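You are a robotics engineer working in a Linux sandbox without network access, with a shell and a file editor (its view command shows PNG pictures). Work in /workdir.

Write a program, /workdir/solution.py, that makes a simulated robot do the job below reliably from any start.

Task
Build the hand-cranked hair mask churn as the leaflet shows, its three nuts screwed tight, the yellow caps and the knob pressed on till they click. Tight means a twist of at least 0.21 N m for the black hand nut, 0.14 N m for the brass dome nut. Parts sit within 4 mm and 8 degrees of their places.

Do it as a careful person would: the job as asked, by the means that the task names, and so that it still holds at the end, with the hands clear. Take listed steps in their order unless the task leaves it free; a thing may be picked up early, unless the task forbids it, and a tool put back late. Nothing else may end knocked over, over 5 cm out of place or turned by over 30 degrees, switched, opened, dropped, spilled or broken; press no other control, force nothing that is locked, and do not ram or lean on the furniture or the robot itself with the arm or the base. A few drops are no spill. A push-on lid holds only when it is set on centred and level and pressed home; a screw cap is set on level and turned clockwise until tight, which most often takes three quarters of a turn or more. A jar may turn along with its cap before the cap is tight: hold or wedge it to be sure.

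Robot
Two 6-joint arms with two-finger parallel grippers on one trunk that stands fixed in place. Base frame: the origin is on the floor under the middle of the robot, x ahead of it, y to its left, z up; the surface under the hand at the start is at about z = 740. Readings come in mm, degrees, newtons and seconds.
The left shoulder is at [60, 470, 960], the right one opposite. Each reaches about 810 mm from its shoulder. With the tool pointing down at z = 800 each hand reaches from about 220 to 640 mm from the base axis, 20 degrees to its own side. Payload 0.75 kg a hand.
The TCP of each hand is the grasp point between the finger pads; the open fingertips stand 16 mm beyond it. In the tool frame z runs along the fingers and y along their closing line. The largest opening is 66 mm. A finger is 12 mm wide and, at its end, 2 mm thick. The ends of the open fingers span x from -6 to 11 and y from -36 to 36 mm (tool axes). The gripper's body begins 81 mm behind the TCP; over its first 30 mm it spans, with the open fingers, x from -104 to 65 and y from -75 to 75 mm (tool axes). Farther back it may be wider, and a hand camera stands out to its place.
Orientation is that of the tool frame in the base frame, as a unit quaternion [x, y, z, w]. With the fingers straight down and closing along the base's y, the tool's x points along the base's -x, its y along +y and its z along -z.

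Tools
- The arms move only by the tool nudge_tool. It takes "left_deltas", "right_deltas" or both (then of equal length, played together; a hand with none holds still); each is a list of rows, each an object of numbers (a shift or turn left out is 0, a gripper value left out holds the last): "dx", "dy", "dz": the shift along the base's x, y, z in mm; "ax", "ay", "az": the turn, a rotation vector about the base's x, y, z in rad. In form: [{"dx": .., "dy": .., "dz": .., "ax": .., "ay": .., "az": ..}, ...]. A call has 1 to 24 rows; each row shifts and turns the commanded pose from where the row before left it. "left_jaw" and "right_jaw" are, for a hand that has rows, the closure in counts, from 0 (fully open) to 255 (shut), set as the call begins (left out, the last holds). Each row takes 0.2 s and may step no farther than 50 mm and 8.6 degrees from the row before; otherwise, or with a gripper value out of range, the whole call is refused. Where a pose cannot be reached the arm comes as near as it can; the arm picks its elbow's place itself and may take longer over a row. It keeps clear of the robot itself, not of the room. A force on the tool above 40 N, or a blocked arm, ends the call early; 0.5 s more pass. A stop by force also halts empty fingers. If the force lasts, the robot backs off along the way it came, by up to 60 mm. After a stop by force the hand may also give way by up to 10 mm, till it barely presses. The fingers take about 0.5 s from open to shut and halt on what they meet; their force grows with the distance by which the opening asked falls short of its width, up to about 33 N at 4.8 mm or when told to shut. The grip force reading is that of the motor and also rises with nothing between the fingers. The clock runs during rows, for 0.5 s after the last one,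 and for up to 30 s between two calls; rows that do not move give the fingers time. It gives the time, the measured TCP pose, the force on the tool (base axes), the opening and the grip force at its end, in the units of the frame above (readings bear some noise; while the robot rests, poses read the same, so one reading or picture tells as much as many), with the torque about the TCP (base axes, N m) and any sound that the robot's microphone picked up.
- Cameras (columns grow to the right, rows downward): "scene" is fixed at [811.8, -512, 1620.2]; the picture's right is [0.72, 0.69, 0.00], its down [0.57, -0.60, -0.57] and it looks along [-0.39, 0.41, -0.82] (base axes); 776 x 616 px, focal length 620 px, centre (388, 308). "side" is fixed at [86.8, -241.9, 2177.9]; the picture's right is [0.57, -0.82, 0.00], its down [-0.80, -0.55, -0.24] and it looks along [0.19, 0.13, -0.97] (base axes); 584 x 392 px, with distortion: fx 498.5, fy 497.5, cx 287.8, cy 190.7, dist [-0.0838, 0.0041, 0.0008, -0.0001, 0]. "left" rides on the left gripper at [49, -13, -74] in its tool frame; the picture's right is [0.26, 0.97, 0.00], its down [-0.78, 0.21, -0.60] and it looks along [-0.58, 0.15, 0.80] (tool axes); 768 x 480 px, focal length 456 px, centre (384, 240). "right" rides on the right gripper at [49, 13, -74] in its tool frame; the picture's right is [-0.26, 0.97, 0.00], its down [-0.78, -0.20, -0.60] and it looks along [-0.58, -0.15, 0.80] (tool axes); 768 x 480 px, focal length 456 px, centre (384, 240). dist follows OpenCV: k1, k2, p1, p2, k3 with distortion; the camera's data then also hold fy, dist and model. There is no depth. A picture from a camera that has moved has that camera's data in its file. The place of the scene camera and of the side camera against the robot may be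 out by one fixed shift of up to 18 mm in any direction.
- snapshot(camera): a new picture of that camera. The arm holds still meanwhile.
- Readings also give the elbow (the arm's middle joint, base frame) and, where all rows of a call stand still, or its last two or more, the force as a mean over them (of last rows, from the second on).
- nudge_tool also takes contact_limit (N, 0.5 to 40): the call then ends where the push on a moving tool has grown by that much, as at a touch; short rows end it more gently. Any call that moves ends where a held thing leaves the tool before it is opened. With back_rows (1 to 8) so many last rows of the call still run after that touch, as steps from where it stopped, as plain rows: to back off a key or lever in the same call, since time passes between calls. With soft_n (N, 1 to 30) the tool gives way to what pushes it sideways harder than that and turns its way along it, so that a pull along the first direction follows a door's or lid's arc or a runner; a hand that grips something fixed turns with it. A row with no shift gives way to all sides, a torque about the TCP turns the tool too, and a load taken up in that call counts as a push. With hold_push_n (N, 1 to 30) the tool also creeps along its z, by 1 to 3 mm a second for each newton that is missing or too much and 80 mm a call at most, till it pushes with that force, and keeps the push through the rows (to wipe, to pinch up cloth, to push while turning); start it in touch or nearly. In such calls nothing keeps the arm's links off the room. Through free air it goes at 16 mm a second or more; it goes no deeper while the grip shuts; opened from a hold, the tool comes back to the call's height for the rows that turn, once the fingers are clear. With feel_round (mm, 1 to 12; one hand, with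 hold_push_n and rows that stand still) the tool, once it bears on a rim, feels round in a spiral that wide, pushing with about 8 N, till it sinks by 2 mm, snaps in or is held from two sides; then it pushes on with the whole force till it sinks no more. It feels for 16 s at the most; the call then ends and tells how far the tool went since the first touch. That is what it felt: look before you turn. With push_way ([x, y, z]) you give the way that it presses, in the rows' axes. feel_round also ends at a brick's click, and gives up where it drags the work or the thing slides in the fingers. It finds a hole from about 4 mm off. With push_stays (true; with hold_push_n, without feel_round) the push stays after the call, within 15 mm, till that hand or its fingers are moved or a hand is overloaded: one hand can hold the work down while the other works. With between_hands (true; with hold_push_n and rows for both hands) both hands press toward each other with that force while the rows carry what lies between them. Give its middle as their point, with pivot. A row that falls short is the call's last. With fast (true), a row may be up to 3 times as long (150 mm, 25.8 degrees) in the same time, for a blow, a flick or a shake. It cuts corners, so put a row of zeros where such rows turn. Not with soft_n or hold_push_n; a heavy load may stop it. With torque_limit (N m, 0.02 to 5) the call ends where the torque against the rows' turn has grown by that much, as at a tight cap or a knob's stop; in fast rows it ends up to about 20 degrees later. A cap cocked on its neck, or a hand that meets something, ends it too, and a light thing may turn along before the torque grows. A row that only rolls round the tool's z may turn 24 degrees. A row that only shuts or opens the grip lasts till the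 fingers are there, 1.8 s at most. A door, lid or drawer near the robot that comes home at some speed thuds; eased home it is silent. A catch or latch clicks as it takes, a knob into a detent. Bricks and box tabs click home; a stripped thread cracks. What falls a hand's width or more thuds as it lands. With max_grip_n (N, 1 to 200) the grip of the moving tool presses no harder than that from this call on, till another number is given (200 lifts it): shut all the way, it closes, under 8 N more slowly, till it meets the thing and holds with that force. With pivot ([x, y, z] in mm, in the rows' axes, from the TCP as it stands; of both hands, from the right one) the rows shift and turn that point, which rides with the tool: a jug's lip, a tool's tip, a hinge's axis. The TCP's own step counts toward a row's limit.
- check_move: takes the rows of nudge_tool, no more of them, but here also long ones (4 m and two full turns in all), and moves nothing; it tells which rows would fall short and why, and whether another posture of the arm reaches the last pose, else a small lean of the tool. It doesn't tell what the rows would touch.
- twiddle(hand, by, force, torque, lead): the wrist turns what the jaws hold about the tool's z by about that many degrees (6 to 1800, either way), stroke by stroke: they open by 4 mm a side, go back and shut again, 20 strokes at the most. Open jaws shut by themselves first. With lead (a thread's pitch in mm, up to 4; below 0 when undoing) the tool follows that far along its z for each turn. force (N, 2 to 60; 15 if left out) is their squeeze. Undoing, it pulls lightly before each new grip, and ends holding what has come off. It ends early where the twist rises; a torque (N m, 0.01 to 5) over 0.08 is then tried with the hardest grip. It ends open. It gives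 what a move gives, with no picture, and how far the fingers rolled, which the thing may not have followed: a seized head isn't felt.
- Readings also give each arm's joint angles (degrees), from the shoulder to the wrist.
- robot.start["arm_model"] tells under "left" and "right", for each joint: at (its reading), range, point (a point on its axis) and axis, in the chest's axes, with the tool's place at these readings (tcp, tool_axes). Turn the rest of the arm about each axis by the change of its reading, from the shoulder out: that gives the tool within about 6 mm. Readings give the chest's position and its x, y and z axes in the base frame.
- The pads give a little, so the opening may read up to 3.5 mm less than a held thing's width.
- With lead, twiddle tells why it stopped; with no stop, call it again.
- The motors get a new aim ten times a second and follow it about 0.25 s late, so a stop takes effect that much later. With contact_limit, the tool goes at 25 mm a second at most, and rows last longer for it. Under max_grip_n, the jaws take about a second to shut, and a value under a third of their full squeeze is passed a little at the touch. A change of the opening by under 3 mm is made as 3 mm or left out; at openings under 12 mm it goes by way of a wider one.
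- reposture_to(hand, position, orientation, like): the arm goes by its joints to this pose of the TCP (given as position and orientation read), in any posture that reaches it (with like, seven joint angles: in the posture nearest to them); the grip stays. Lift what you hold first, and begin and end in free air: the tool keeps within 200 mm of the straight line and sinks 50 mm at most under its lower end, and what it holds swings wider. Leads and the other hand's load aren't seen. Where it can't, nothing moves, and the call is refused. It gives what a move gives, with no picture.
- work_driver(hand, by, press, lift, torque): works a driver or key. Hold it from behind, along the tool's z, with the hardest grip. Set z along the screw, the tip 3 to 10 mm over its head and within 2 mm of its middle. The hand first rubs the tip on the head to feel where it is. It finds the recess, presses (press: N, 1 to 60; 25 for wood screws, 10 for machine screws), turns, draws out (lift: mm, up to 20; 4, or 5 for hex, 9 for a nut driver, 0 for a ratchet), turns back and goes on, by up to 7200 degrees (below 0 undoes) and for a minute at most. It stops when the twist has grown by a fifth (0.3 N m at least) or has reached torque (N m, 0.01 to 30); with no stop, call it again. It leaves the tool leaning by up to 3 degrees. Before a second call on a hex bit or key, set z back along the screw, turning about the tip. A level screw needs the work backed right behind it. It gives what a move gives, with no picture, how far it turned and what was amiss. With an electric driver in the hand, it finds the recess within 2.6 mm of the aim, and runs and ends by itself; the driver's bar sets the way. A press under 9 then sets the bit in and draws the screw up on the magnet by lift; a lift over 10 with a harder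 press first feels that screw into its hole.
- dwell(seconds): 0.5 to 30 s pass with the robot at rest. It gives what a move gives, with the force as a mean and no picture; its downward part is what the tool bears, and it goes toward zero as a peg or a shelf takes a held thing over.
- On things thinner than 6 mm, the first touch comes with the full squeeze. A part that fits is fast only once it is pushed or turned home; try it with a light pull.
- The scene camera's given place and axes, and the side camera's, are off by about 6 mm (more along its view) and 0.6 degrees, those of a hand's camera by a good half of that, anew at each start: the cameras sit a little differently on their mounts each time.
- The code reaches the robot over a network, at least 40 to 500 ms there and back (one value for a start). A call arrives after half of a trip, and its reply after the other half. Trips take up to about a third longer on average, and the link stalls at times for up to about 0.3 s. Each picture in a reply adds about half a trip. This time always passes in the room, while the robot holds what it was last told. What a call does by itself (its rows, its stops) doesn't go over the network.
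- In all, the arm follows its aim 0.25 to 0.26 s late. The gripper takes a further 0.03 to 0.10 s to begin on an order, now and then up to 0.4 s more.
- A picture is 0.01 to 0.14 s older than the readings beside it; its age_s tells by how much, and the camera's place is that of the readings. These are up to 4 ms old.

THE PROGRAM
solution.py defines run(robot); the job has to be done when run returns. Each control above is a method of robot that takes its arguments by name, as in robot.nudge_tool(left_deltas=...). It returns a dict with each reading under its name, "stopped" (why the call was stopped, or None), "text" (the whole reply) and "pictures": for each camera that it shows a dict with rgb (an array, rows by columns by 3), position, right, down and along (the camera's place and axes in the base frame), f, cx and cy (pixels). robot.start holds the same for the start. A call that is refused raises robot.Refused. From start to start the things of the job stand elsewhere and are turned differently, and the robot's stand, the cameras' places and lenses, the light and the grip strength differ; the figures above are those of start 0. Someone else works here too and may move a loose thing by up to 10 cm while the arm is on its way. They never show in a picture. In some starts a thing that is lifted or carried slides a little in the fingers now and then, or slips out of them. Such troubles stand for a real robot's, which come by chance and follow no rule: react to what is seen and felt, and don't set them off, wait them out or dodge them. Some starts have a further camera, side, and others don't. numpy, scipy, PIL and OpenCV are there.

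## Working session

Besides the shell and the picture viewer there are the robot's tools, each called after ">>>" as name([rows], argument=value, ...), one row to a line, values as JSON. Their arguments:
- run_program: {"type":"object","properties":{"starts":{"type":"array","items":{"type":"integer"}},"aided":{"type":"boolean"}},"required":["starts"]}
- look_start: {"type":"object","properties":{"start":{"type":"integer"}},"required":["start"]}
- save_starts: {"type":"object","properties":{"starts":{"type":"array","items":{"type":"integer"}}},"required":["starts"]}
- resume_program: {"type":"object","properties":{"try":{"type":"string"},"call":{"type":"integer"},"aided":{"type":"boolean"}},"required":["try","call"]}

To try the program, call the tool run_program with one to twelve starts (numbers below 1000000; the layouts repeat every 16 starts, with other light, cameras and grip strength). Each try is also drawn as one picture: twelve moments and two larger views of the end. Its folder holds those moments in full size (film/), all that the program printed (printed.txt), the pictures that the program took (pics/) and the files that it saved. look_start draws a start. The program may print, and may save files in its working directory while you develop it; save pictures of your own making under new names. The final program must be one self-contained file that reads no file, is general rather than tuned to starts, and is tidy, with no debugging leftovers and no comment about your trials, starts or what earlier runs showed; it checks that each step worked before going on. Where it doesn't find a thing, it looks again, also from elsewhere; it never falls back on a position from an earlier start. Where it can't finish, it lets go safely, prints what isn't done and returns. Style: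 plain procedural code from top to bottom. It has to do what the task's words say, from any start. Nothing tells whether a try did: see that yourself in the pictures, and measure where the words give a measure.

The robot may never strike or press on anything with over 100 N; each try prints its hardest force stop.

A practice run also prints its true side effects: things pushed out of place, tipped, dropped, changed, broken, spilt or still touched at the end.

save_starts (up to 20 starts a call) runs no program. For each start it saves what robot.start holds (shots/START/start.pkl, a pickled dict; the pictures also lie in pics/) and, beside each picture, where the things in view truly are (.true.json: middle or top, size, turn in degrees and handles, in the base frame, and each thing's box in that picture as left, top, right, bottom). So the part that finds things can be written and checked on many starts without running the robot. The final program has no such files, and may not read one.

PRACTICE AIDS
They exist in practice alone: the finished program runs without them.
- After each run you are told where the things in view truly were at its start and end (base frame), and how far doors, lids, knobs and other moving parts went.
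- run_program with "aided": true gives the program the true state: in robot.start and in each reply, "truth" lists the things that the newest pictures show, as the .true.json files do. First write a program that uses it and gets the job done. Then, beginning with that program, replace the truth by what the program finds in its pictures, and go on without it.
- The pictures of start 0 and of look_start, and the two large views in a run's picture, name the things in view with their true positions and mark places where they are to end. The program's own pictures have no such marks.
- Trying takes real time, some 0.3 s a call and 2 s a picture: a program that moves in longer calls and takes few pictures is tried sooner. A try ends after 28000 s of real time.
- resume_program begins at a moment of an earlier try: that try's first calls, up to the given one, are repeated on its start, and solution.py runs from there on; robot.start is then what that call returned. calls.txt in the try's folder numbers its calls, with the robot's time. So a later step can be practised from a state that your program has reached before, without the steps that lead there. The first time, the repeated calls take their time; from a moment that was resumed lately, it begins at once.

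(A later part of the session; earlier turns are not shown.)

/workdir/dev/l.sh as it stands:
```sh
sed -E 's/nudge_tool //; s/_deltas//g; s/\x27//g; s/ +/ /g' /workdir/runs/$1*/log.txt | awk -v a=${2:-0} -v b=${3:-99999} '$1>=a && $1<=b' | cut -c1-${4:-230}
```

>>> run_program(starts=[3,4], aided=true)

```text
start 3: the program ran to its end; ended at 1396 s after 680 calls; force stops 0; side effects: ch bridge on the floor; picture: runs/035_start3/film.png
truly, at the start (base frame, mm): churn base middle [566.0, 24.0, 808.0], turned 115.0 degrees; enamel pot middle [600.0, 232.0, 783.0], turned -90.0 degrees; pivot bar middle [650.0, 381.0, 768.0], turned 118.0 degrees; wire paddle middle [462.0, 207.0, 800.0], turned 33.0 degrees; black sleeve middle [458.0, 360.0, 789.0], turned -90.0 degrees; brass bush middle [338.0, 192.0, 748.0], turned 150.0 degrees; small gear middle [618.0, -414.0, 746.0], turned 62.0 degrees; wire paddle middle [567.0, 339.0, 800.0], turned -25.0 degrees; black sleeve middle [393.0, 360.0, 789.0], turned -90.0 degrees; brass bush middle [533.0, 403.0, 755.0], turned -167.0 degrees; small gear middle [449.0, -267.0, 754.0], turned -80.0 degrees; green bridge middle [403.0, 10.0, 791.0], turned -90.0 degrees; steel collar middle [380.0, -141.0, 752.0], turned -11.0 degrees; big gear middle [632.0, -226.0, 770.0], turned -132.0 degrees; crank arm middle [444.0, -191.0, 761.0], turned 78.0 degrees; yellow shaft cap middle [520.0, -385.0, 755.0], turned -46.0 degrees
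truly, at the end (base frame, mm): churn base middle [509.0, 61.0, 808.0], turned 90.0 degrees; enamel pot middle [509.0, 36.0, 801.0], turned -111.0 degrees; pivot bar middle [510.0, 37.0, 790.0], turned 90.0 degrees; wire paddle middle [510.0, 17.0, 834.0], turned 90.0 degrees; black sleeve middle [508.0, 167.0, 807.0], turned -106.0 degrees; brass bush middle [335.0, 194.0, 751.0], turned 151.0 degrees; small gear middle [618.0, -414.0, 746.0], turned 62.0 degrees; wire paddle middle [510.0, 57.0, 834.0], turned -88.0 degrees; black sleeve middle [509.0, -43.0, 807.0], turned -91.0 degrees; brass bush middle [533.0, 403.0, 755.0], turned -167.0 degrees; small gear middle [448.0, -267.0, 754.0], turned -80.0 degrees; green bridge middle [175.0, 97.0, 59.0], turned -91.0 degrees; steel collar middle [379.0, -141.0, 752.0], turned -11.0 degrees; big gear middle [631.0, -226.0, 770.0], turned -132.0 degrees; crank arm middle [443.0, -190.0, 761.0], turned 78.0 degrees; yellow shaft cap middle [519.0, -385.0, 755.0], turned -46.0 degrees
344 Trouble: the bridge is not where it was.
458 Trouble: the bridge is nowhere to be seen.
569 Trouble: the bridge is nowhere to be seen.
680 Trouble: the bridge is nowhere to be seen.
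680 Giving up, since the bridge is nowhere to be seen. Not built on: bridge, nut, nut, collar, bush, bush, gear, gear, cap, cap, big gear, crank, dome nut, knob.

start 4: the program ran to its end; ended at 2430 s after 1252 calls; force stops 0; side effects: none; picture: runs/035_start4/film.png
truly, at the start (base frame, mm): churn base middle [493.0, -40.0, 808.0], turned -90.0 degrees; enamel pot middle [553.0, 168.0, 783.0], turned -102.0 degrees; pivot bar middle [600.0, 318.0, 768.0], turned 144.0 degrees; wire paddle middle [421.0, 142.0, 800.0], turned 93.0 degrees; black sleeve middle [408.0, 310.0, 789.0], turned -90.0 degrees; brass bush middle [291.0, 220.0, 751.0], turned 152.0 degrees; small gear middle [443.0, -384.0, 754.0], turned -26.0 degrees; wire paddle middle [388.0, 391.0, 792.0], turned 152.0 degrees; black sleeve middle [343.0, 310.0, 789.0], turned -90.0 degrees; brass bush middle [476.0, 296.0, 755.0], turned -22.0 degrees; small gear middle [339.0, -473.0, 746.0], turned 178.0 degrees; green bridge middle [353.0, -40.0, 791.0], turned -90.0 degrees; steel collar middle [454.0, -268.0, 752.0], turned -180.0 degrees; big gear middle [558.0, -245.0, 770.0], turned -90.0 degrees; crank arm middle [403.0, -245.0, 761.0], turned -90.0 degrees; yellow shaft cap middle [279.0, -402.0, 749.0], turned 90.0 degrees
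truly, at the end (base frame, mm): churn base middle [477.0, -68.0, 808.0], turned -83.0 degrees; enamel pot middle [474.0, -43.0, 801.0], turned -134.0 degrees; pivot bar middle [475.0, -43.0, 790.0], turned 98.0 degrees; wire paddle middle [477.0, -63.0, 834.0], turned 82.0 degrees; black sleeve middle [490.0, -173.0, 807.0], turned -144.0 degrees; brass bush middle [473.0, -23.0, 856.0], turned -99.0 degrees; small gear middle [476.0, -64.0, 870.0], turned 77.0 degrees; wire paddle middle [473.0, -23.0, 834.0], turned -80.0 degrees; black sleeve middle [464.0, 36.0, 807.0], turned -70.0 degrees; brass bush middle [477.0, -63.0, 856.0], turned 8.0 degrees; small gear middle [473.0, -22.0, 870.0], turned -165.0 degrees; green bridge middle [478.0, -67.0, 883.0], turned -83.0 degrees; steel collar middle [483.0, -111.0, 860.0], turned 159.0 degrees; big gear middle [483.0, -112.0, 886.0], turned 176.0 degrees; crank arm middle [483.0, -132.0, 911.0], turned -92.0 degrees; yellow shaft cap middle [474.0, -22.0, 884.0], turned 28.0 degrees
1006 Trouble: the churn is not where it was.
1034 Trouble: the dome nut is not on its thread.
1145 Trouble: the dome nut is nowhere to be seen.
1252 Trouble: the dome nut is nowhere to be seen.
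1252 Giving up, since the dome nut is nowhere to be seen. Not built on: dome nut, knob.
```

```bash
cd /workdir; grep -E "DONE|PRINT|slid" runs/035_start3/log.txt | cut -c1-160; sh dev/l.sh 035_start3 315 346 220; cat /tmp/dry2.txt | sed -E 's/<<claw[^ ]* -?[0-9]+ [^ ]*>>//g' | cut -c1-1000
```

```text
74 slid [568.1  23.1 747.8] [512.1  39.1 747.8] [511.6  37.7 747.6] 618 621
109 DONE 0 pot t=243 10:24
137 slid [512.3  38.7 747.6] [512.3  58.7 747.6] [510.4  59.7 748.1] 633 606
170 DONE 1 bar t=358 10:27
200 DONE 2 paddle t=414 10:29
233 DONE 3 paddle t=480 10:30
268 DONE 4 sleeve t=537 10:32
319 DONE 5 sleeve t=628 10:34
344 PRINT Trouble: the bridge is not where it was.
458 PRINT Trouble: the bridge is nowhere to be seen.
569 PRINT Trouble: the bridge is nowhere to be seen.
680 PRINT Trouble: the bridge is nowhere to be seen.
680 PRINT Giving up, since the bridge is nowhere to be seen. Not built on: bridge, nut, nut, collar, bush, bush, gear, gear, cap, cap, big gear, crank, dome nut
315 {right: 1} t=623 r p=[510.1 -46.9 844.8] F=[-1.3 -0.6 0.5] w=18.4 g=33.0 
316 {right: 1, right_jaw: 131} t=624 r p=[509.4 -48.1 843.6] F=[-4.6 -4.6 0.4] w=32.4 g=0.0 
317 {right: 3} t=626 r p=[510.1 -47.7 897. ] F=[ 1.3 0.7 -3.6] w=32.4 g=0.0 
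318 {right: 7, right_jaw: 0} t=628 r p=[473.9 -78.1 843.8] F=[ 5.6 7. -1.4] w=66.0 g=0.0 
319 churn True (np.float64(0.67), 664) [-0.3 0.1 -0.4] [-0. -0.1 0.1] z -0.2
319 part sleeve True 0.81 [ 0.2 0.4 -0.4] [-0.1 0.2 -0. ] at [104.6 0.2 17.6] tool [-37.4 -31.2 77.1]
319 verify sleeve 0.81 mine [105. -0. 59.] yaw 90.6 tilt 0.0 true [104. 0. 59.] yaw 179.0 tilt 0 z [ 18. 100.]
319 DONE 5 sleeve t=628 10:34
319 plan bridge [510. 60.2] 12.1 [(right, np.float64(5.4), tilt, -25, array([330., 98., 756.])), (left, np.float64(3.7), tilt, -25, array([509.8, 60.3, 847.8]))]
320 {right: 24, right_jaw: 0} t=636 r p=[423.7 14.4 935.8] F=[-6.3 -7.6 -2.3] w=66.0 g=0.1 
321 {right: 2, right_jaw: 0} t=637 r p=[419.4 17.7 939.7] F=[-6.4 -6.9 -1.3] w=66.0 g=0.1 
322 part bridge True 0.8 [-0. 0.3 -0. ] [-0.1 -0.2 -0.1] at [ 50.5 -105.4 7.9] tool [ 9.4 -15. 181.4]
323 {right: 12, right_jaw: 27} t=641 r p=[405.7 -15.3 793.1] F=[-1.1 -1.1 1.1] w=59.0 g=0.0 
324 {right: 7} t=643 r p=[407. -11.3 782.8] F=[-2.2 -3.7 2.7] w=59.0 g=0.1 
325 {right: 7} t=645 r p=[405.2 -14. 779.5] F=[-4.2 -3.6 2.3] w=59.0 g=0.3 
326 {right: 3} t=646 r p=[404.5 -12.9 771.7] F=[-3.7 -3.6 1.6] w=59.0 g=0.1 
327 {right: 1, max_grip_n: 200, right_jaw: 255} t=647 r p=[405.2 -12.1 771.7] F=[-3.7 -5.7 1.6] w=49.6 g=33.0 
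328 {right: 6} t=648 r p=[402.6 -13.7 806.6] F=[ 0.7 0. -6.9] w=49.6 g=33.1 
329 {right: 2} t=650 r p=[402.6 -13.9 832.5] F=[ 0.3 1. -6.8] w=49.6 g=32.9 
330 {right: 8} t=652 r p=[328.8 76.9 798.4] F=[-4.3 -6.8 -1.1] w=49.6 g=33.2 
331 grip True (np.float64(0.68), 259) [ 0.6 -0.1 -0. ] [-0. 0.3 -0.2]
332 {right: 11} t=655 r p=[334.3 74.6 781. ] F=[-4.1 -6.4 -1. ] w=49.6 g=33.1 
333 {right: 11} t=658 r p=[331.3 75.4 780.1] F=[-3.4 -7. -0.1] w=49.6 g=33.0 
334 {right: 11} t=660 r p=[330.7 76.1 780.6] F=[-3.9 -7. 0.1] w=49.6 g=33.1 
334 hover 9 [0.3 0.2 8.5]
335 {right: 4} t=662 r p=[331.2 77.6 774.2] F=[-2.8 -7. 3.5] w=49.6 g=32.9 
336 {right: 3} t=663 r p=[331.5 78.1 773.9] F=[-0.4 -0.7 5.9] w=49.6 g=33.5 
336 lower -1 False [ 2.4 -0.2 1.9] [-0.4 -0.7 5.9]
337 {right: 1} t=664 r p=[331.5 78.2 773.9] F=[-0.5 -1.6 3.2] w=49.6 g=33.1 
338 {right: 1, right_jaw: 27} t=666 r p=[331.1 78.3 774. ] F=[-0.6 -0.2 -0.2] w=59.6 g=0.5 
339 {right: 4} t=667 r p=[330.6 80.7 854. ] F=[-0.1 1.4 -3.2] w=59.6 g=0.1 heard: thud, thud
340 {right: 24} t=673 r p=[ 386.3 -215.8 1004.6] F=[4.6 4. 0.6] w=59.6 g=0.0 
341 {right: 18} t=677 r p=[ 288.2 -400.1 1040. ] F=[3.9 1.8 0.6] w=59.6 g=0.0 
342 {left: 24, left_jaw: 0} t=682 l p=[338.9 160. 975.3] F=[-4.7 5.8 -0.9] w=65.6 g=0.0 
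343 {left: 6, left_jaw: 0} t=684 l p=[315.3 106.2 942.1] F=[-3.7 7.5 -1.2] w=65.6 g=0.1 
344 part bridge False 0.8 [0. 0. 0.] [0. 0. 0.] at [ -40.6 -179.9 8.6] tool [ 4.8 12.9 185.2]
344 PRINT Trouble: the bridge is not where it was.
345 {left: 24} t=690 l p=[ 315.1 360.2 1043.7] F=[ 4.4 -2.6 2.8] w=65.6 g=0.0 
346 {left: 6} t=692 l p=[ 288.6 398.8 1041.8] F=[ 5. -2.2 2.2] w=65.6 g=0.1 
16 0 ['big gear/0', 'bar/0', 'knob/90', 'nut 2/0', 'crank/0'] 116 {'rows': 3918, 'calls': 531, 'strokes': 6} [466,-51,90] pot:L25 bar:L-25 pad:L35 pad:L55 pad:L50  sle:L10 sle:R10 sle:L15 bri:R15 [471,-23,100] nut:R-5 nut:L-0 nut:R-0 col:R-30 bus:R25 bus:L-30 gea:R15 gea:R5 gea:L20 cap:R25 cap:R30 big:R20 cra:R15 [467,-83,90] dom:R-35 dom:R-0 kno:R-45
17 1 ['sleeve 2/0', 'dome nut/90', 'cap/90', 'gear 2/0', 'nut 2/0', 'crank/0'] 112 {'rows': 3722, 'calls': 493, 'strokes': 12} [458,-38,90] pot:L20  bar:L20 pad:L30 pad:L20 sle:L-0 sle:R10 sle:L10 bri:L30 nut:R-0 nut:L-0 nut:R-0 col:R25 bus:L30 bus:L20 gea:R15 gea:R20 cap:R50 cap:R-90 cap:R50 big:R15 cra:R15 [454,-70,90] dom:R55 dom:R-0 kno:R50
18 2 ['bar/0', 'knob/180', 'cap/0', 'gear 2/0', 'cap 2/90', 'bush/90', 'bush 2/0'] 103 {'rows': 4020, 'calls': 554, 'strokes': 18} [456,-22,90] pot:L15 bar:L20 pad:L25 pad:L20  sle:L5 sle:R10 sle:L5 [456,78,90] bri:L10 nut:R10 nut:L-0 [452,14,90] nut:R-25 nut:R-0 col:R-35 bus:L20 bus:L-50 gea:R30 gea:R10 gea:L15 cap:R25 cap:R80 cap:R50 big:R15 cra:R20 [452,-66,90] dom:R-0 kno:R-130 kno:R-50
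19 3 ['big gear/0', 'pot/0', 'knob/90', 'gear/0', 'cap/0', 'dome nut/0', 'paddle 2/0'] 188 {'rows': 354, 'calls': 35, 'strokes': 18} [512,12,-90] pot:L30 !!Trouble: no hand can bring the bar to its place.@fetch<put_on<install !!Trouble: no hand can bring the bar to its place.@fetch<put_on<install !!Trouble: no hand can bring the bar to its place.@fetch<put_on<install !!Trouble: no hand can bring the bar to its place.@fetch<put_on<install !!Trouble: no hand can bring the bar to its place.@fetch<put_on<install !!Trouble: no hand can bring the bar to its place.@fetch<put_on<install GAVE UP
20 4 ['sleeve/0', 'bar/0', 'pot/0', 'big gear/0', 'gear/0', 'gear 2/0', 'cap 2/90', 'nut 2/0', 'paddle 2/0'] 72 {'rows': 3554, 'calls': 495, 'strokes': 24} [463,-39,90] pot:L20 bar:L20 pad:L30 pad:L20  sle:L5 sle:R10 sle:L10 bri:R20  nut:R-0 nut:L-0 nut:R-0 col:R10 bus:L30 bus:L-45  gea:R15 gea:R20 cap:R20 cap:R65 cap:R50 big:R10 cra:R10 [459,-75,90] dom:R-0 kno:R-110 kno:R50
21 4 ['bar/0', 'pot/0', 'gear 2/0', 'cap/0', 'nut/0', 'bush 2/0', 'collar/0'] 74 {'rows': 3566, 'calls': 498, 'strokes': 30} [463,-39,90] pot:L20 bar:L20 pad:L30 pad:L20 sle:L5 sle:R10 sle:L10 bri:R25 nut:R-0 nut:L-0 nut:R-0 col:R10 bus:L30 bus:L25 gea:R15 gea:R-30 cap:R20 cap:R-110 cap:R50 big:R15 cra:R10 [459,-75,90] dom:R-0 kno:R-110 kno:R50
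22 5 ['sleeve 2/0', 'pot/0', 'cap/0', 'bush/0'] 56 {'rows': 3839, 'calls': 517, 'strokes': 36} [462,-24,90] pot:L15 bar:L20 pad:L30 pad:L20  sle:L5 sle:R10 sle:L10 bri:L35 nut:R5 nut:L-0 nut:R-25 nut:R-0 col:R10 bus:L30 bus:L20 gea:R15 gea:R10 gea:L20 cap:R20 cap:R30 big:R15 [457,72,90] cra:R25 [457,-72,90] dom:R-0 kno:R50
23 6 ['big gear/0', 'pot/0', 'dome nut/180', 'bush 2/0', 'collar/0', 'crank/0'] 305 {'rows': 3456, 'calls': 474, 'strokes': 40} [461,-21,90] pot:L15 bar:L20 pad:L25 pad:L50 sle:L5 sle:R10 sle:L5 [461,71,90] bri:L15 nut:R5 nut:L-0 [457,11,90] nut:R-0 col:R15 bus:L20 bus:L15 gea:R-35 gea:R10 gea:L15 cap:R25 cap:R35 big:R10 big:R20 cra:R20 !!Trouble: no hand can bring the dome nut to its place.@fetch<put_on<install !!Trouble: no hand can bring the dome nut to its place.@fetch<put_on<install !!Trouble: no hand can bring the dome nut to its place.@fetch<put_on<install !!Trouble: no hand can bring the dome nut to its place.@fetch<put_on<install !!Trouble: no hand can bring the dome nut to its place.@fetch<put_on<install !!Trouble: no hand can bring the dome nut to its place.@fetch<put_on<install GAVE UP
24 7 ['gear 2/0', 'cap 2/90', 'bush/0', 'bush 2/0', 'crank/0'] 129 {'rows': 4113, 'calls': 557, 'strokes': 46} [508,-40,90] pot:L30 [508,20,90] bar:L20 pad:L25 pad:L20 sle:L10 sle:R15 sle:L10 bri:R35 nut:R-0 nut:L-0 [504,-45,90] nut:R-30 nut:R-0  col:R25 bus:R35 bus:L30 gea:R15 gea:R20 gea:L30 cap:R25 cap:R50 big:R15 big:R20 cra:R20 [504,-133,90] dom:R-0 kno:R75 kno:R50
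25 8 ['sleeve/0', 'bar/0', 'gear/0', 'cap/0', 'bush/0', 'nut/180', 'collar/0', 'paddle 2/0'] 49 {'rows': 1686, 'calls': 242, 'strokes': 48} [463,-49,90] pot:L25 [464,-26,90] bar:L20 pad:L25 pad:L20 sle:L5 sle:R10 sle:L10 bri:R15 nut:R-5 nut:L-0 !!Trouble: no hand can bring the nut to its place.@fetch<put_on<install !!Trouble: no hand can bring the nut to its place.@fetch<put_on<install !!Trouble: no hand can bring the nut to its place.@fetch<put_on<install !!Trouble: no hand can bring the nut to its place.@fetch<put_on<install !!Trouble: no hand can bring the nut to its place.@fetch<put_on<install !!Trouble: no hand can bring the nut to its place.@fetch<put_on<install GAVE UP
26 9 ['sleeve 2/0', 'big gear/0', 'gear 2/0', 'cap/0', 'bush/0', 'paddle/0'] 36 {'rows': 3335, 'calls': 467, 'strokes': 54} [424,-39,90] pot:L15 bar:L20 pad:L25 pad:L15 sle:L-0 sle:R-0  sle:L5 bri:R30 nut:R-15 nut:L-0  nut:R-0 col:R40 bus:L20 bus:L15 gea:R10 gea:R15 gea:L20 cap:R15 cap:R20 big:R10 cra:R10 dom:R-0 kno:R50
27 10 ['big gear/0', 'knob/0', 'gear 2/0', 'bush/180', 'cap 2/0', 'crank/0', 'paddle/0'] 87 {'rows': 2014, 'calls': 289, 'strokes': 58} [463,1,90] pot:L15 bar:L20 pad:L20  pad:L15 sle:L45 sle:L5 bri:R30 nut:R-0 nut:L-0 nut:R-30 nut:R-0 col:L35 bus:L20 !!Trouble: no hand can bring the bush to its place.@fetch<put_on<install !!Trouble: no hand can bring the bush to its place.@fetch<put_on<install !!Trouble: no hand can bring the bush to its place.@fetch<put_on<install !!Trouble: no hand can bring the bush to its place.@fetch<put_on<install !!Trouble: no hand can bring the bush to its place.@fetch<put_on<install !!Trouble: no hand can bring the bush to its place.@fetch<put_on<install GAVE UP
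28 11 ['big gear/0', 'knob/90', 'gear 2/0', 'cap/0', 'nut/0', 'collar/0'] 75 {'rows': 3576, 'calls': 506, 'strokes': 64} [482,-30,90] pot:L25 bar:L20 pad:L30 pad:L25  sle:L5 sle:R10 sle:L10 bri:R25 [458,-10,90] nut:R-0 nut:L-0 nut:R-25 nut:R-0  col:R10 bus:L25 bus:L15 gea:R15 gea:R-30 cap:R25 cap:R30 big:R20 cra:R20 [453,-69,90] dom:R-0 kno:R50
29 13 ['sleeve/0', 'sleeve 2/0', 'big gear/0', 'gear 2/0', 'knob/90', 'dome nut/0', 'collar/0', 'paddle/0', 'crank/0'] 84 {'rows': 4128, 'calls': 547, 'strokes': 70} [463,42,-90] pot:L15 bar:L20 pad:L20 pad:L20 sle:L5 sle:L5 sle:R15 [463,70,-90] bri:R15 bri:L10 [460,6,-90] nut:R-0 nut:R-15 nut:L-0 col:R35 bus:L-35 bus:R-40  gea:R25 gea:R20 cap:R25 cap:R15 big:R35 cra:R35 [456,-130,-90] dom:R-0 [456,70,-90] kno:R50
30 14 ['sleeve/0', 'big gear/0', 'bar/0', 'knob/90', 'dome nut/0'] 63 {'rows': 3394, 'calls': 485, 'strokes': 76} [463,-40,90] pot:L20 bar:L20 pad:L30 pad:L20 sle:L5 sle:R10 sle:L10 bri:R30 nut:R-0 nut:L-0 nut:R-0 col:R10 bus:R30 bus:L25 gea:R15 gea:R20 cap:R20 cap:R30 big:R15 cra:R10 [463,-80,90] dom:R15 dom:R-0 kno:R50
31 15 ['sleeve 2/0', 'big gear/0', 'gear/0', 'gear 2/0', 'bush/0', 'nut 2/0', 'collar/0', 'paddle/0'] 51 {'rows': 3560, 'calls': 484, 'strokes': 82} [458,-26,90] pot:L15 bar:L-15 pad:L25 pad:L20 sle:L5 sle:R10 sle:L5 bri:L25 nut:R10 nut:L-0 nut:R-0 col:R30 bus:L25 bus:L20 gea:R15 gea:R-5 gea:L20 cap:R20 cap:R30 big:R15 cra:R20 [450,-66,90] dom:R-0 kno:R35
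32 0 ['sleeve/0', 'bush 2/180', 'paddle/0'] 120 {'rows': 2218, 'calls': 321, 'strokes': 86} [466,-51,90] pot:L25 bar:L-25 pad:L35 pad:L25 sle:L10 sle:R10 sle:L15 bri:R15 [471,-23,100] nut:R-5 nut:L-0 nut:R-25 nut:R-0 col:R-30 bus:R25 !!Trouble: no hand can bring the bush 2 to its place.@fetch<put_on<install !!Trouble: no hand can bring the bush 2 to its place.@fetch<put_on<install !!Trouble: no hand can bring the bush 2 to its place.@fetch<put_on<install !!Trouble: no hand can bring the bush 2 to its place.@fetch<put_on<install !!Trouble: no hand can bring the bush 2 to its place.@fetch<put_on<install !!Trouble: no hand can bring the bush 2 to its place.@fetch<put_on<install GAVE UP
33 1 ['big gear/0', 'bar/0', 'dome nut/0', 'gear/0', 'bush 2/0', 'crank/0'] 49 {'rows': 3402, 'calls': 471, 'strokes': 92} [458,-38,90] pot:L20  bar:L20 pad:L30 pad:L20 sle:L5 sle:R10 sle:L10 bri:L30 nut:R-0 nut:L-0 nut:R-0 col:R25 bus:L30 bus:L20 gea:R15 gea:R20 cap:R20 cap:R50 big:R10 cra:R10 [454,-70,90] dom:R-0 kno:R50
34 2 ['sleeve/0', 'knob/180', 'cap/0', 'gear 2/0', 'cap 2/180', 'nut/0', 'bush 2/0', 'collar/0', 'paddle/0'] 102 {'rows': 2892, 'calls': 416, 'strokes': 96} [456,-22,90] pot:L15 bar:L20 pad:L25 pad:L20 sle:L5 sle:R10 sle:L5 [464,78,90] bri:L10 nut:R5 nut:L-0 [452,14,90] nut:R-25 nut:R-0 col:R15 bus:L20 bus:L10 gea:R-35 gea:R10 gea:L15 cap:R25 !!Trouble: no hand can bring the cap 2 to its place.@fetch<put_on<install !!Trouble: no hand can bring the cap 2 to its place.@fetch<put_on<install !!Trouble: no hand can bring the cap 2 to its place.@fetch<put_on<install !!Trouble: no hand can bring the cap 2 to its place.@fetch<put_on<install !!Trouble: no hand can bring the cap 2 to its place.@fetch<put_on<install !!Trouble: no hand can bring the cap 2 to its place.@fetch<put_on<install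 GAVE UP
35 3 ['pot/0', 'knob/90', 'cap 2/180', 'dome nut/180', 'collar/0', 'crank/0'] 134 {'rows': 3038, 'calls': 415, 'strokes': 100} [512,40,-90] pot:L25  [512,60,-90] bar:L20 pad:L20  pad:L30 sle:L10 sle:L5 sle:R25 bri:R-25 bri:L-30 [508,-20,-90] nut:R-0 [509,52,-90] nut:L-0 col:L40 bus:L25 bus:L25 gea:R40 gea:R35 cap:R40 !!Trouble: no hand can bring the cap 2 to its place.@fetch<put_on<install !!Trouble: no hand can bring the cap 2 to its place.@fetch<put_on<install !!Trouble: no hand can bring the cap 2 to its place.@fetch<put_on<install !!Trouble: no hand can bring the cap 2 to its place.@fetch<put_on<install !!Trouble: no hand can bring the cap 2 to its place.@fetch<put_on<install !!Trouble: no hand can bring the cap 2 to its place.@fetch<put_on<install GAVE UP
36 4 ['sleeve/0', 'big gear/0', 'gear/0', 'dome nut/0', 'cap/0', 'paddle 2/0'] 65 {'rows': 3667, 'calls': 505, 'strokes': 106} [463,-39,90] pot:L25 bar:L20 pad:L30  pad:L20  sle:L5 sle:R10 sle:L10 bri:R20  nut:R-0 nut:L-0 nut:R-0 col:R10 bus:L30 bus:L-45  gea:R15 gea:R-20 cap:R20 cap:R-110 cap:R50 big:R10 cra:R10 [459,-75,90] dom:R15 dom:R-0 kno:R-110 kno:R50
37 4 ['big gear/0', 'bar/0', 'cap/0', 'bush/0', 'cap 2/0', 'collar/0', 'paddle/0', 'paddle 2/0'] 53 {'rows': 3480, 'calls': 486, 'strokes': 112} [463,-39,90] pot:L20  bar:L20 pad:L30 pad:L20 sle:L5 sle:R10 sle:L10 bri:R25 nut:R-0 nut:L-0 nut:R-0 col:R10 bus:L30 bus:L-45  gea:R15 gea:R-30 cap:R20 cap:R25 big:R10 cra:R10 [459,-75,90] dom:R-0 kno:R-110 kno:R50
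38 5 ['sleeve 2/0', 'gear 2/0', 'knob/180', 'collar/0', 'crank/0'] 76 {'rows': 3976, 'calls': 552, 'strokes': 118} [462,-40,90] pot:L20 bar:L20 pad:L30 pad:L25 sle:L5 sle:R10 sle:L10 bri:L30 [457,-12,90] nut:R5 nut:L-0 nut:R-25 nut:R-0 col:R15 bus:L25 bus:L-35 gea:R15 gea:R10 gea:L20 cap:R25 cap:R30 big:R15 cra:R15 [457,-72,90] dom:R-0 [497,120,80] kno:R-130 kno:R50
39 6 ['big gear/0', 'dome nut/0', 'knob/90', 'cap 2/180', 'bush 2/0'] 107 {'rows': 2655, 'calls': 359, 'strokes': 122} [461,-33,90] pot:L20 bar:L20 pad:L30 pad:L50 sle:L5 sle:R10 sle:L10 bri:L35 nut:R-0 nut:L-0 nut:R-0 col:R-30 bus:L30 bus:L20 gea:R15 gea:R20 cap:R20 !!Trouble: no hand can bring the cap 2 to its place.@fetch<put_on<install !!Trouble: no hand can bring the cap 2 to its place.@fetch<put_on<install !!Trouble: no hand can bring the cap 2 to its place.@fetch<put_on<install !!Trouble: no hand can bring the cap 2 to its place.@fetch<put_on<install !!Trouble: no hand can bring the cap 2 to its place.@fetch<put_on<install !!Trouble: no hand can bring the cap 2 to its place.@fetch<put_on<install GAVE UP
40 7 ['big gear/0', 'gear/0', 'gear 2/0', 'dome nut/90', 'bush 2/0', 'crank/0', 'paddle 2/0'] 193 {'rows': 4092, 'calls': 556, 'strokes': 128} [508,-40,90] pot:L30 [508,20,90] bar:L20 pad:L25 pad:L20 sle:L10 sle:R15 sle:L10 bri:R35 nut:R-0 nut:L-0 [504,-45,90] nut:R-30 nut:R-0  col:R25 bus:R35 bus:L30 gea:R15 gea:R20 gea:L30 cap:R25 cap:R35 big:R20 cra:R25 [504,-133,90] dom:R-40 dom:R-0 kno:R75 kno:R50
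41 8 ['big gear/0', 'nut/0', 'nut 2/0'] 91 {'rows': 3596, 'calls': 508, 'strokes': 134} [463,-49,90] pot:L25 bar:L-25 pad:R30 pad:L25 sle:L5 sle:R10 sle:L15 bri:R15 [468,-22,100] nut:R-5 nut:L-0 nut:R-0 col:R15 bus:R25 bus:L20 gea:R15 gea:R-35 cap:R25 cap:R30 big:R20 cra:R15 [460,-78,90] dom:R-0 kno:R80 kno:R50 
42 9 ['pot/0', 'knob/90', 'bush/0', 'paddle 2/0'] 44 {'rows': 3414, 'calls': 473, 'strokes': 140} [424,-39,90] pot:L15 bar:L20 pad:L25 pad:L15  sle:L-0 sle:R-0  sle:L5 bri:R30 nut:R-15 nut:L-0  nut:R-0 col:R40 bus:L20 bus:L20 gea:R10 gea:R15 cap:R15 cap:R20 big:R10 cra:R10 dom:R-0 [456,101,80] kno:R50
43 10 ['sleeve 2/0', 'big gear/0', 'bar/0', 'gear 2/0', 'nut/0'] 52 {'rows': 3627, 'calls': 501, 'strokes': 146} [463,1,90] pot:L15 bar:L20 pad:L20 pad:L15 sle:L-0 sle:R10 sle:L5 bri:R30 nut:R5 nut:L-0 nut:R-0 col:L35 bus:L20 bus:L15 gea:R15 gea:R10 gea:L15 cap:R25 cap:R35 big:R15 big:R20 cra:R20 [459,-75,90] dom:R-0 kno:R-50
44 11 ['sleeve/0', 'gear/0', 'gear 2/0', 'nut/0', 'cap 2/90', 'nut 2/0', 'collar/0', 'paddle/0', 'paddle 2/0'] 70 {'rows': 3726, 'calls': 503, 'strokes': 152} [482,-42,90] pot:L25 [478,66,90] bar:L15 pad:L15 pad:L5 sle:L30 sle:L-0 bri:L15 nut:R-0 nut:L-0 [453,14,90] nut:R-0 col:R15 bus:L20 bus:L10 gea:R25 gea:R10 gea:L15 cap:R25 cap:R50 big:R20 cra:R20 [453,-69,90] dom:R-0 kno:R50
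45 13 [] 96 {'rows': 4165, 'calls': 555, 'strokes': 158} [463,42,-90] pot:L15 bar:L20 pad:L20 pad:L20 sle:L5 sle:L-0 sle:R15 [463,70,-90] bri:R15 bri:L10 [460,6,-90] nut:R-0 nut:R-15 nut:L-0 col:R35 bus:L-35 bus:R-40  gea:R25 gea:R20 cap:R25 cap:R15 big:R10 big:L20 cra:R35 [456,70,-90] dom:R-0 dom:L-0 kno:R50
46 14 ['sleeve 2/0', 'big gear/0', 'bar/0', 'gear 2/0', 'cap/0', 'nut/0', 'nut 2/0', 'paddle 2/0'] 60 {'rows': 3451, 'calls': 483, 'strokes': 164} [463,-40,90] pot:L20 bar:L20 pad:L30 pad:L20 sle:L5 sle:R10 sle:L10 bri:R30 nut:R-0 nut:L-0 nut:R-0 col:R10 bus:R30 bus:L25 gea:R15 gea:R20 cap:R20 cap:R30 big:R15 cra:R10 [463,-80,90] dom:R-0 kno:R-90 kno:R50
47 15 ['bar/0', 'dome nut/0'] 59 {'rows': 3432, 'calls': 482, 'strokes': 170} [458,-26,90] pot:L15 bar:L20 pad:L25 pad:L20 sle:L5 sle:R10 sle:L5 bri:L25 nut:R5 nut:L-0 nut:R-0 col:R15 bus:L25 bus:L-100 bus:L50 gea:R15 gea:R20 cap:R20 cap:R30 big:R15 cra:R20 [450,-66,90] dom:R-0 kno:R35
```

View /workdir/runs/035_start3/film.png

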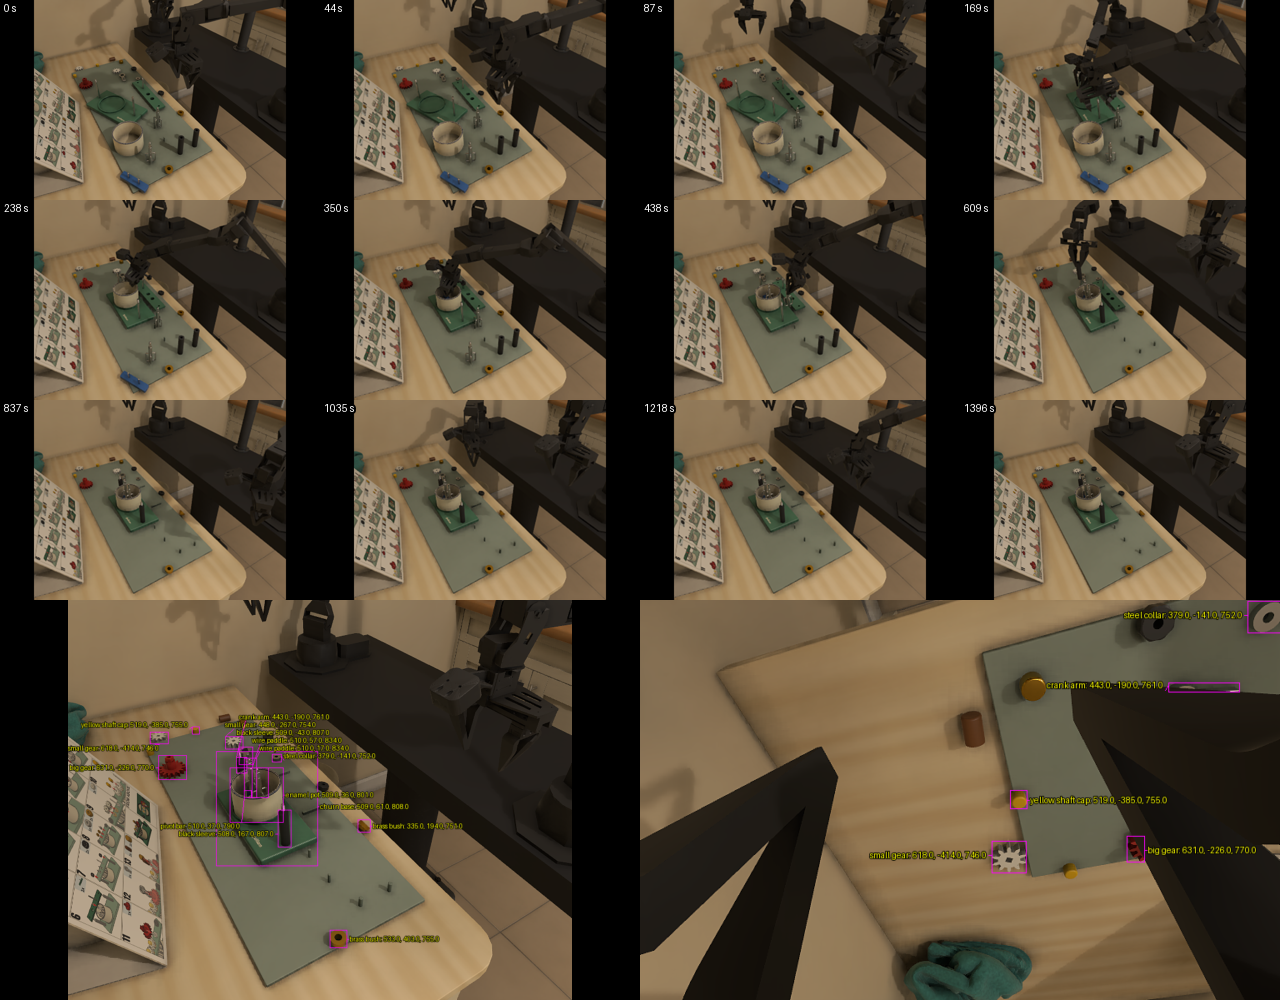

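```bash
cd /workdir; grep -E "DONE|PRINT|slid" runs/035_start4/log.txt | cut -c1-160 | tail -32; sh dev/l.sh 035_start4 985 1040 200
```

```text
72 slid [495.7 -39.1 748.1] [463.7 -39.1 748.1] [461.4 -38.2 748.1] 583 585
98 DONE 0 pot t=209 10:23
130 DONE 1 bar t=262 10:24
159 DONE 2 paddle t=317 10:26
194 DONE 3 paddle t=381 10:28
246 DONE 4 sleeve t=468 10:30
280 DONE 5 sleeve t=525 10:32
318 DONE 6 bridge t=596 10:33
347 slid [461.8 -37.9 748. ] [461.8  -5.9 748. ] [461.1  -2.1 747.9] 558 611
453 DONE 7 nut t=859 10:42
562 DONE 8 nut t=1058 10:49
593 DONE 9 collar t=1108 10:50
626 DONE 10 bush t=1167 10:52
658 DONE 11 bush t=1219 10:54
683 DONE 12 gear t=1266 10:55
731 DONE 13 gear t=1364 10:57
765 DONE 14 cap t=1435 11:00
806 DONE 15 cap t=1517 11:02
841 DONE 16 big gear t=1579 11:04
915 DONE 17 crank t=1695 11:08
941 slid [460.1  -1.5 748.4] [460.1 -77.5 748.4] [458.1 -78.5 748.2] 610 557
1006 PRINT Trouble: the churn is not where it was.
1034 PRINT Trouble: the dome nut is not on its thread.
1145 PRINT Trouble: the dome nut is nowhere to be seen.
1252 PRINT Trouble: the dome nut is nowhere to be seen.
1252 PRINT Giving up, since the dome nut is nowhere to be seen. Not built on: dome nut, knob.
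985 {right: 14} t=1839 r p=[ 456.5 -123.6 936.5] F=[3.6 2.6 2.4] w=33.3 g=0.1 
985 roll -298.9 [ 0.2 0. 0. -0.2 -0.4] M [-0.16, 0.08, 0.04] tilt 0.4 True
986 churn True (np.float64(0.69), 479) [-0.4 -0.3 -0.2] [-0. -0. 0.1] z 0.4
986 part dome nut True 0.85 [-0.3 -0.2 -1.2] [ 0. -0. -0.] at [-44.9 -0.6 165.2] tool [-0.4 -1.2 21.3]
987 {right: 1, max_grip_n: 12, right_jaw: 255} t=1841 r p=[ 456.7 -124.4 936.1] F=[-3.2 -3.1 -0.1] w=22.9 g=9.7 
988 {right: 19, torque_limit: 0.12} t=1845 r p=[ 456.7 -124.2 935.2] F=[1.2 1.1 1.1] w=22.9 g=9.3 
988 roll 299.4 [ 0. 0.1 -0. 0. 0. ] M [-0.07, 0.11, 0.02] tilt 0.5 True
989 {right: 1, right_jaw: 128} t=1846 r p=[ 456.7 -124.1 935.2] F=[-2.5 -2.9 -1.8] w=32.8 g=0.0 
990 {right: 14} t=1850 r p=[ 455.1 -123.7 934.3] F=[-2.3 -2.2 -0.7] w=32.8 g=0.0 
990 roll -299.7 [ 0.1 -0. 0.2 0.2 -0. ] M [0.09, -0.13, 0.03] tilt 0.7 True
991 churn True (np.float64(0.68), 439) [-0.3 0.3 0. ] [0.1 0.1 0. ] z 0.5
991 part dome nut True 0.87 [-0.4 0.1 -1.3] [-0. 0. 0.1] at [-44.9 -0.3 164. ] tool [-0.1 -2.1 20.2]
992 {right: 1, max_grip_n: 12, right_jaw: 255} t=1852 r p=[ 455.8 -124.5 934.2] F=[-1. -1. -0.1] w=23.5 g=9.8 
993 {right: 19, torque_limit: 0.12} t=1856 r p=[ 456.6 -124.9 933.9] F=[-0.4 -0.9 1. ] w=23.5 g=9.8 
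993 roll 299.2 [-0. 0.1 -0.1 -0.2 -0. ] M [0.04, -0.11, 0.02] tilt 0.7 True
994 {right: 1, right_jaw: 128} t=1857 r p=[ 456.4 -124.6 933.9] F=[-0.4 -0.5 0.3] w=32.5 g=0.1 
995 {right: 14} t=1860 r p=[ 455.7 -124.3 933.2] F=[-2.2 -1.8 -1.8] w=32.5 g=0.0 
995 roll -299.2 [-0. -0. 0.2 0.2 -0. ] M [0.04, -0.15, 0.02] tilt 0.8 True
996 churn True (np.float64(0.68), 447) [ 0.3 -0.1 0.1] [ 0. -0. -0.1] z 0.6
996 part dome nut True 0.88 [ 0.2 -0.1 -0.9] [-0. 0. 0.1] at [-44.9 -0.4 163. ] tool [ 0.4 -1.6 20.1]
997 {right: 1, max_grip_n: 12, right_jaw: 255} t=1862 r p=[ 455.7 -124.7 933.3] F=[-1.6 -1.1 -0.5] w=23.5 g=9.8 
998 {right: 19, torque_limit: 0.12} t=1867 r p=[ 456.4 -125. 932.9] F=[-0.1 -1. 0.2] w=23.5 g=9.6 
998 roll 299.7 [-0.1 0.3 -0.4 -0.1 0.4] M [0.15, -0.01, -0.01] tilt 1.1 True
999 {right: 1, right_jaw: 128} t=1868 r p=[ 456.1 -124.7 933. ] F=[-1.3 0.1 -1.1] w=32.5 g=0.0 
1000 {right: 14} t=1871 r p=[ 456.2 -124.3 931.5] F=[5.3 4.5 0.7] w=32.5 g=0.1 
1000 roll -299.5 [ 0.1 -0.1 0.3 -0.1 -0.5] M [-0.16, 0.07, -0.01] tilt 0.9 True
1001 churn True (np.float64(0.68), 455) [-0.3 0. 0. ] [-0. 0. 0.1] z 0.6
1001 part dome nut True 0.94 [-0.2 0.1 -1. ] [ 0. 0. -0.2] at [-44.9 -0.4 161.9] tool [ 0.2 -1.1 19.3]
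1002 {right: 1, max_grip_n: 12, right_jaw: 255} t=1873 r p=[ 455.2 -124.6 931.6] F=[-4.6 -2.9 0.5] w=23.2 g=10.0 
1003 {right: 19, torque_limit: 0.12} t=1878 r p=[ 455.8 -115.7 933.5] F=[6.6 5.7 2.2] w=20.0 g=8.6 stopped in row 19 (right hand): the torque grew by the amount asked; the commanded pose is now the me
1003 roll 279.3 [ 0.7 0.1 -0.6 0.2 -1.2] M [0.01, -0.04, -0.09] tilt 0.6 False
1004 {right: 1, right_jaw: 128} t=1880 r p=[ 455.7 -115.3 933.5] F=[4.1 3.8 0.6] w=33.1 g=0.1 
1005 {right: 13} t=1883 r p=[ 480.9 -146.6 935.1] F=[13.7 -1.3 4.9] w=31.9 g=0.0 
1005 roll -277.8 [-3.5 -0. -0.3 -2.4 0.6] M [-0.05, 0.05, -0.27] tilt 2.1 True
1006 churn False (np.float64(0.21), 681) [ 0. 0. -0.6] [ 0. -0. 0.] z 0.0
1006 PRINT Trouble: the churn is not where it was.
1007 {left: 24, left_jaw: 0} t=1889 l p=[386.5 28.6 953.2] F=[-4.2 5.2 -0.9] w=65.8 g=0.0 
1008 {left: 5, left_jaw: 0} t=1891 l p=[359. -40.1 919.4] F=[-3.5 6.5 -0.1] w=65.8 g=0.1 
1010 {left: 8, left_jaw: 0} t=1893 l p=[322.9 -5.1 931.2] F=[ 1.4 -2.7 -2.9] w=65.8 g=0.1 
1012 {left: 13, left_jaw: 0} t=1897 l p=[375.6 -23.8 931.3] F=[-5.2 8.5 -1.3] w=65.8 g=0.1 
1014 {left: 12, left_jaw: 0} t=1900 l p=[427.8 -8.4 914.2] F=[-4.3 6.2 -1.1] w=65.8 g=0.1 
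1016 {left: 24} t=1905 l p=[ 313.5 375.3 1047. ] F=[ 3.6 -1.8 0.9] w=65.8 g=0.1 
1017 {left: 3} t=1907 l p=[ 288.2 396.7 1042.3] F=[ 2.7 -2. 1. ] w=65.8 g=0.1 
1018 {right: 2} t=1908 r p=[ 480. -139.7 965.3] F=[-1.7 -2.4 -3.2] w=33.1 g=0.1 
1019 {right: 24, right_jaw: 0} t=1913 r p=[380.8 -94.1 975.9] F=[5.8 6.5 0.8] w=66.1 g=0.0 
1020 {right: 6, right_jaw: 0} t=1915 r p=[371.5 -91.2 926.3] F=[-0.1 0.1 2.8] w=66.1 g=0.1 
1022 {right: 8, right_jaw: 0} t=1917 r p=[ 334.7 -132.5 938.8] F=[ 4.2 5. -1.4] w=66.1 g=0.0 
1024 {right: 22, right_jaw: 0} t=1922 r p=[384.9 17.3 933.7] F=[-5.8 -9.1 -1.8] w=66.1 g=0.1 
1026 {right: 17, right_jaw: 0} t=1926 r p=[ 448.6 -116.1 966.5] F=[9.5 7.5 1. ] w=66.1 g=0.1 
1028 {right: 14, right_jaw: 0} t=1930 r p=[ 384.2 -130.6 936. ] F=[1.2 1.1 2.6] w=66.1 g=0.0 
1030 {right: 21} t=1935 r p=[ 286.1 -400. 1042.3] F=[3.8 1.6 0.3] w=66.1 g=0.1 
1031 {right: 24, right_jaw: 128} t=1944 r p=[ 433. -229.6 1015.9] F=[-5.9 -3.7 -2.1] w=33.1 g=0.1 
1032 {right: 13, right_jaw: 128} t=1948 r p=[ 458.6 -125.6 951.6] F=[-6.1 -5. -0.4] w=33.1 g=0.0 
1033 {right: 1} t=1948 r p=[ 458.6 -125.5 951.6] F=[-5.6 -4.8 -1.4] w=33.1 g=0.1 
1033 roll 0.0 [ 0. 0. -0. 0. 0.] M [-0.15, 0.05, 0.02] tilt 0.1 True
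1034 churn True (np.float64(0.52), 394) [ 0.2 -0.5 0.4] [ 0. -0. -0.4] z -0.0
1034 part dome nut False 0.94 [0. 0. 0.] [0. 0. 0.] at [-52.5 27.5 162.5] tool [ 1. 1.8 39.6]
1034 PRINT Trouble: the dome nut is not on its thread.
1035 {right: 1, right_jaw: 73} t=1951 r p=[ 458.5 -125.2 951.7] F=[3. 1.9 1. ] w=47.0 g=0.1 
1036 {right: 2} t=1952 r p=[ 458.9 -125. 976.3] F=[-6.8 -6.4 -2.1] w=47.0 g=0.0 
1037 {right: 24} t=1957 r p=[ 375.7 -319.9 1056.3] F=[5.7 4. 1.5] w=47.0 g=0.1 
1038 {right: 14} t=1960 r p=[ 285.9 -398.9 1042.1] F=[3.7 2.4 2.2] w=47.0 g=0.1 
1039 {left: 24, left_jaw: 0} t=1966 l p=[409.3 84.2 988.9] F=[-3.9 5.8 -2.1] w=65.8 g=0.1 
1040 {left: 10, left_jaw: 0} t=1968 l p=[366.8 -50.9 930.4] F=[-4.7 7.6 -0.8] w=65.8 g=0.0 
```

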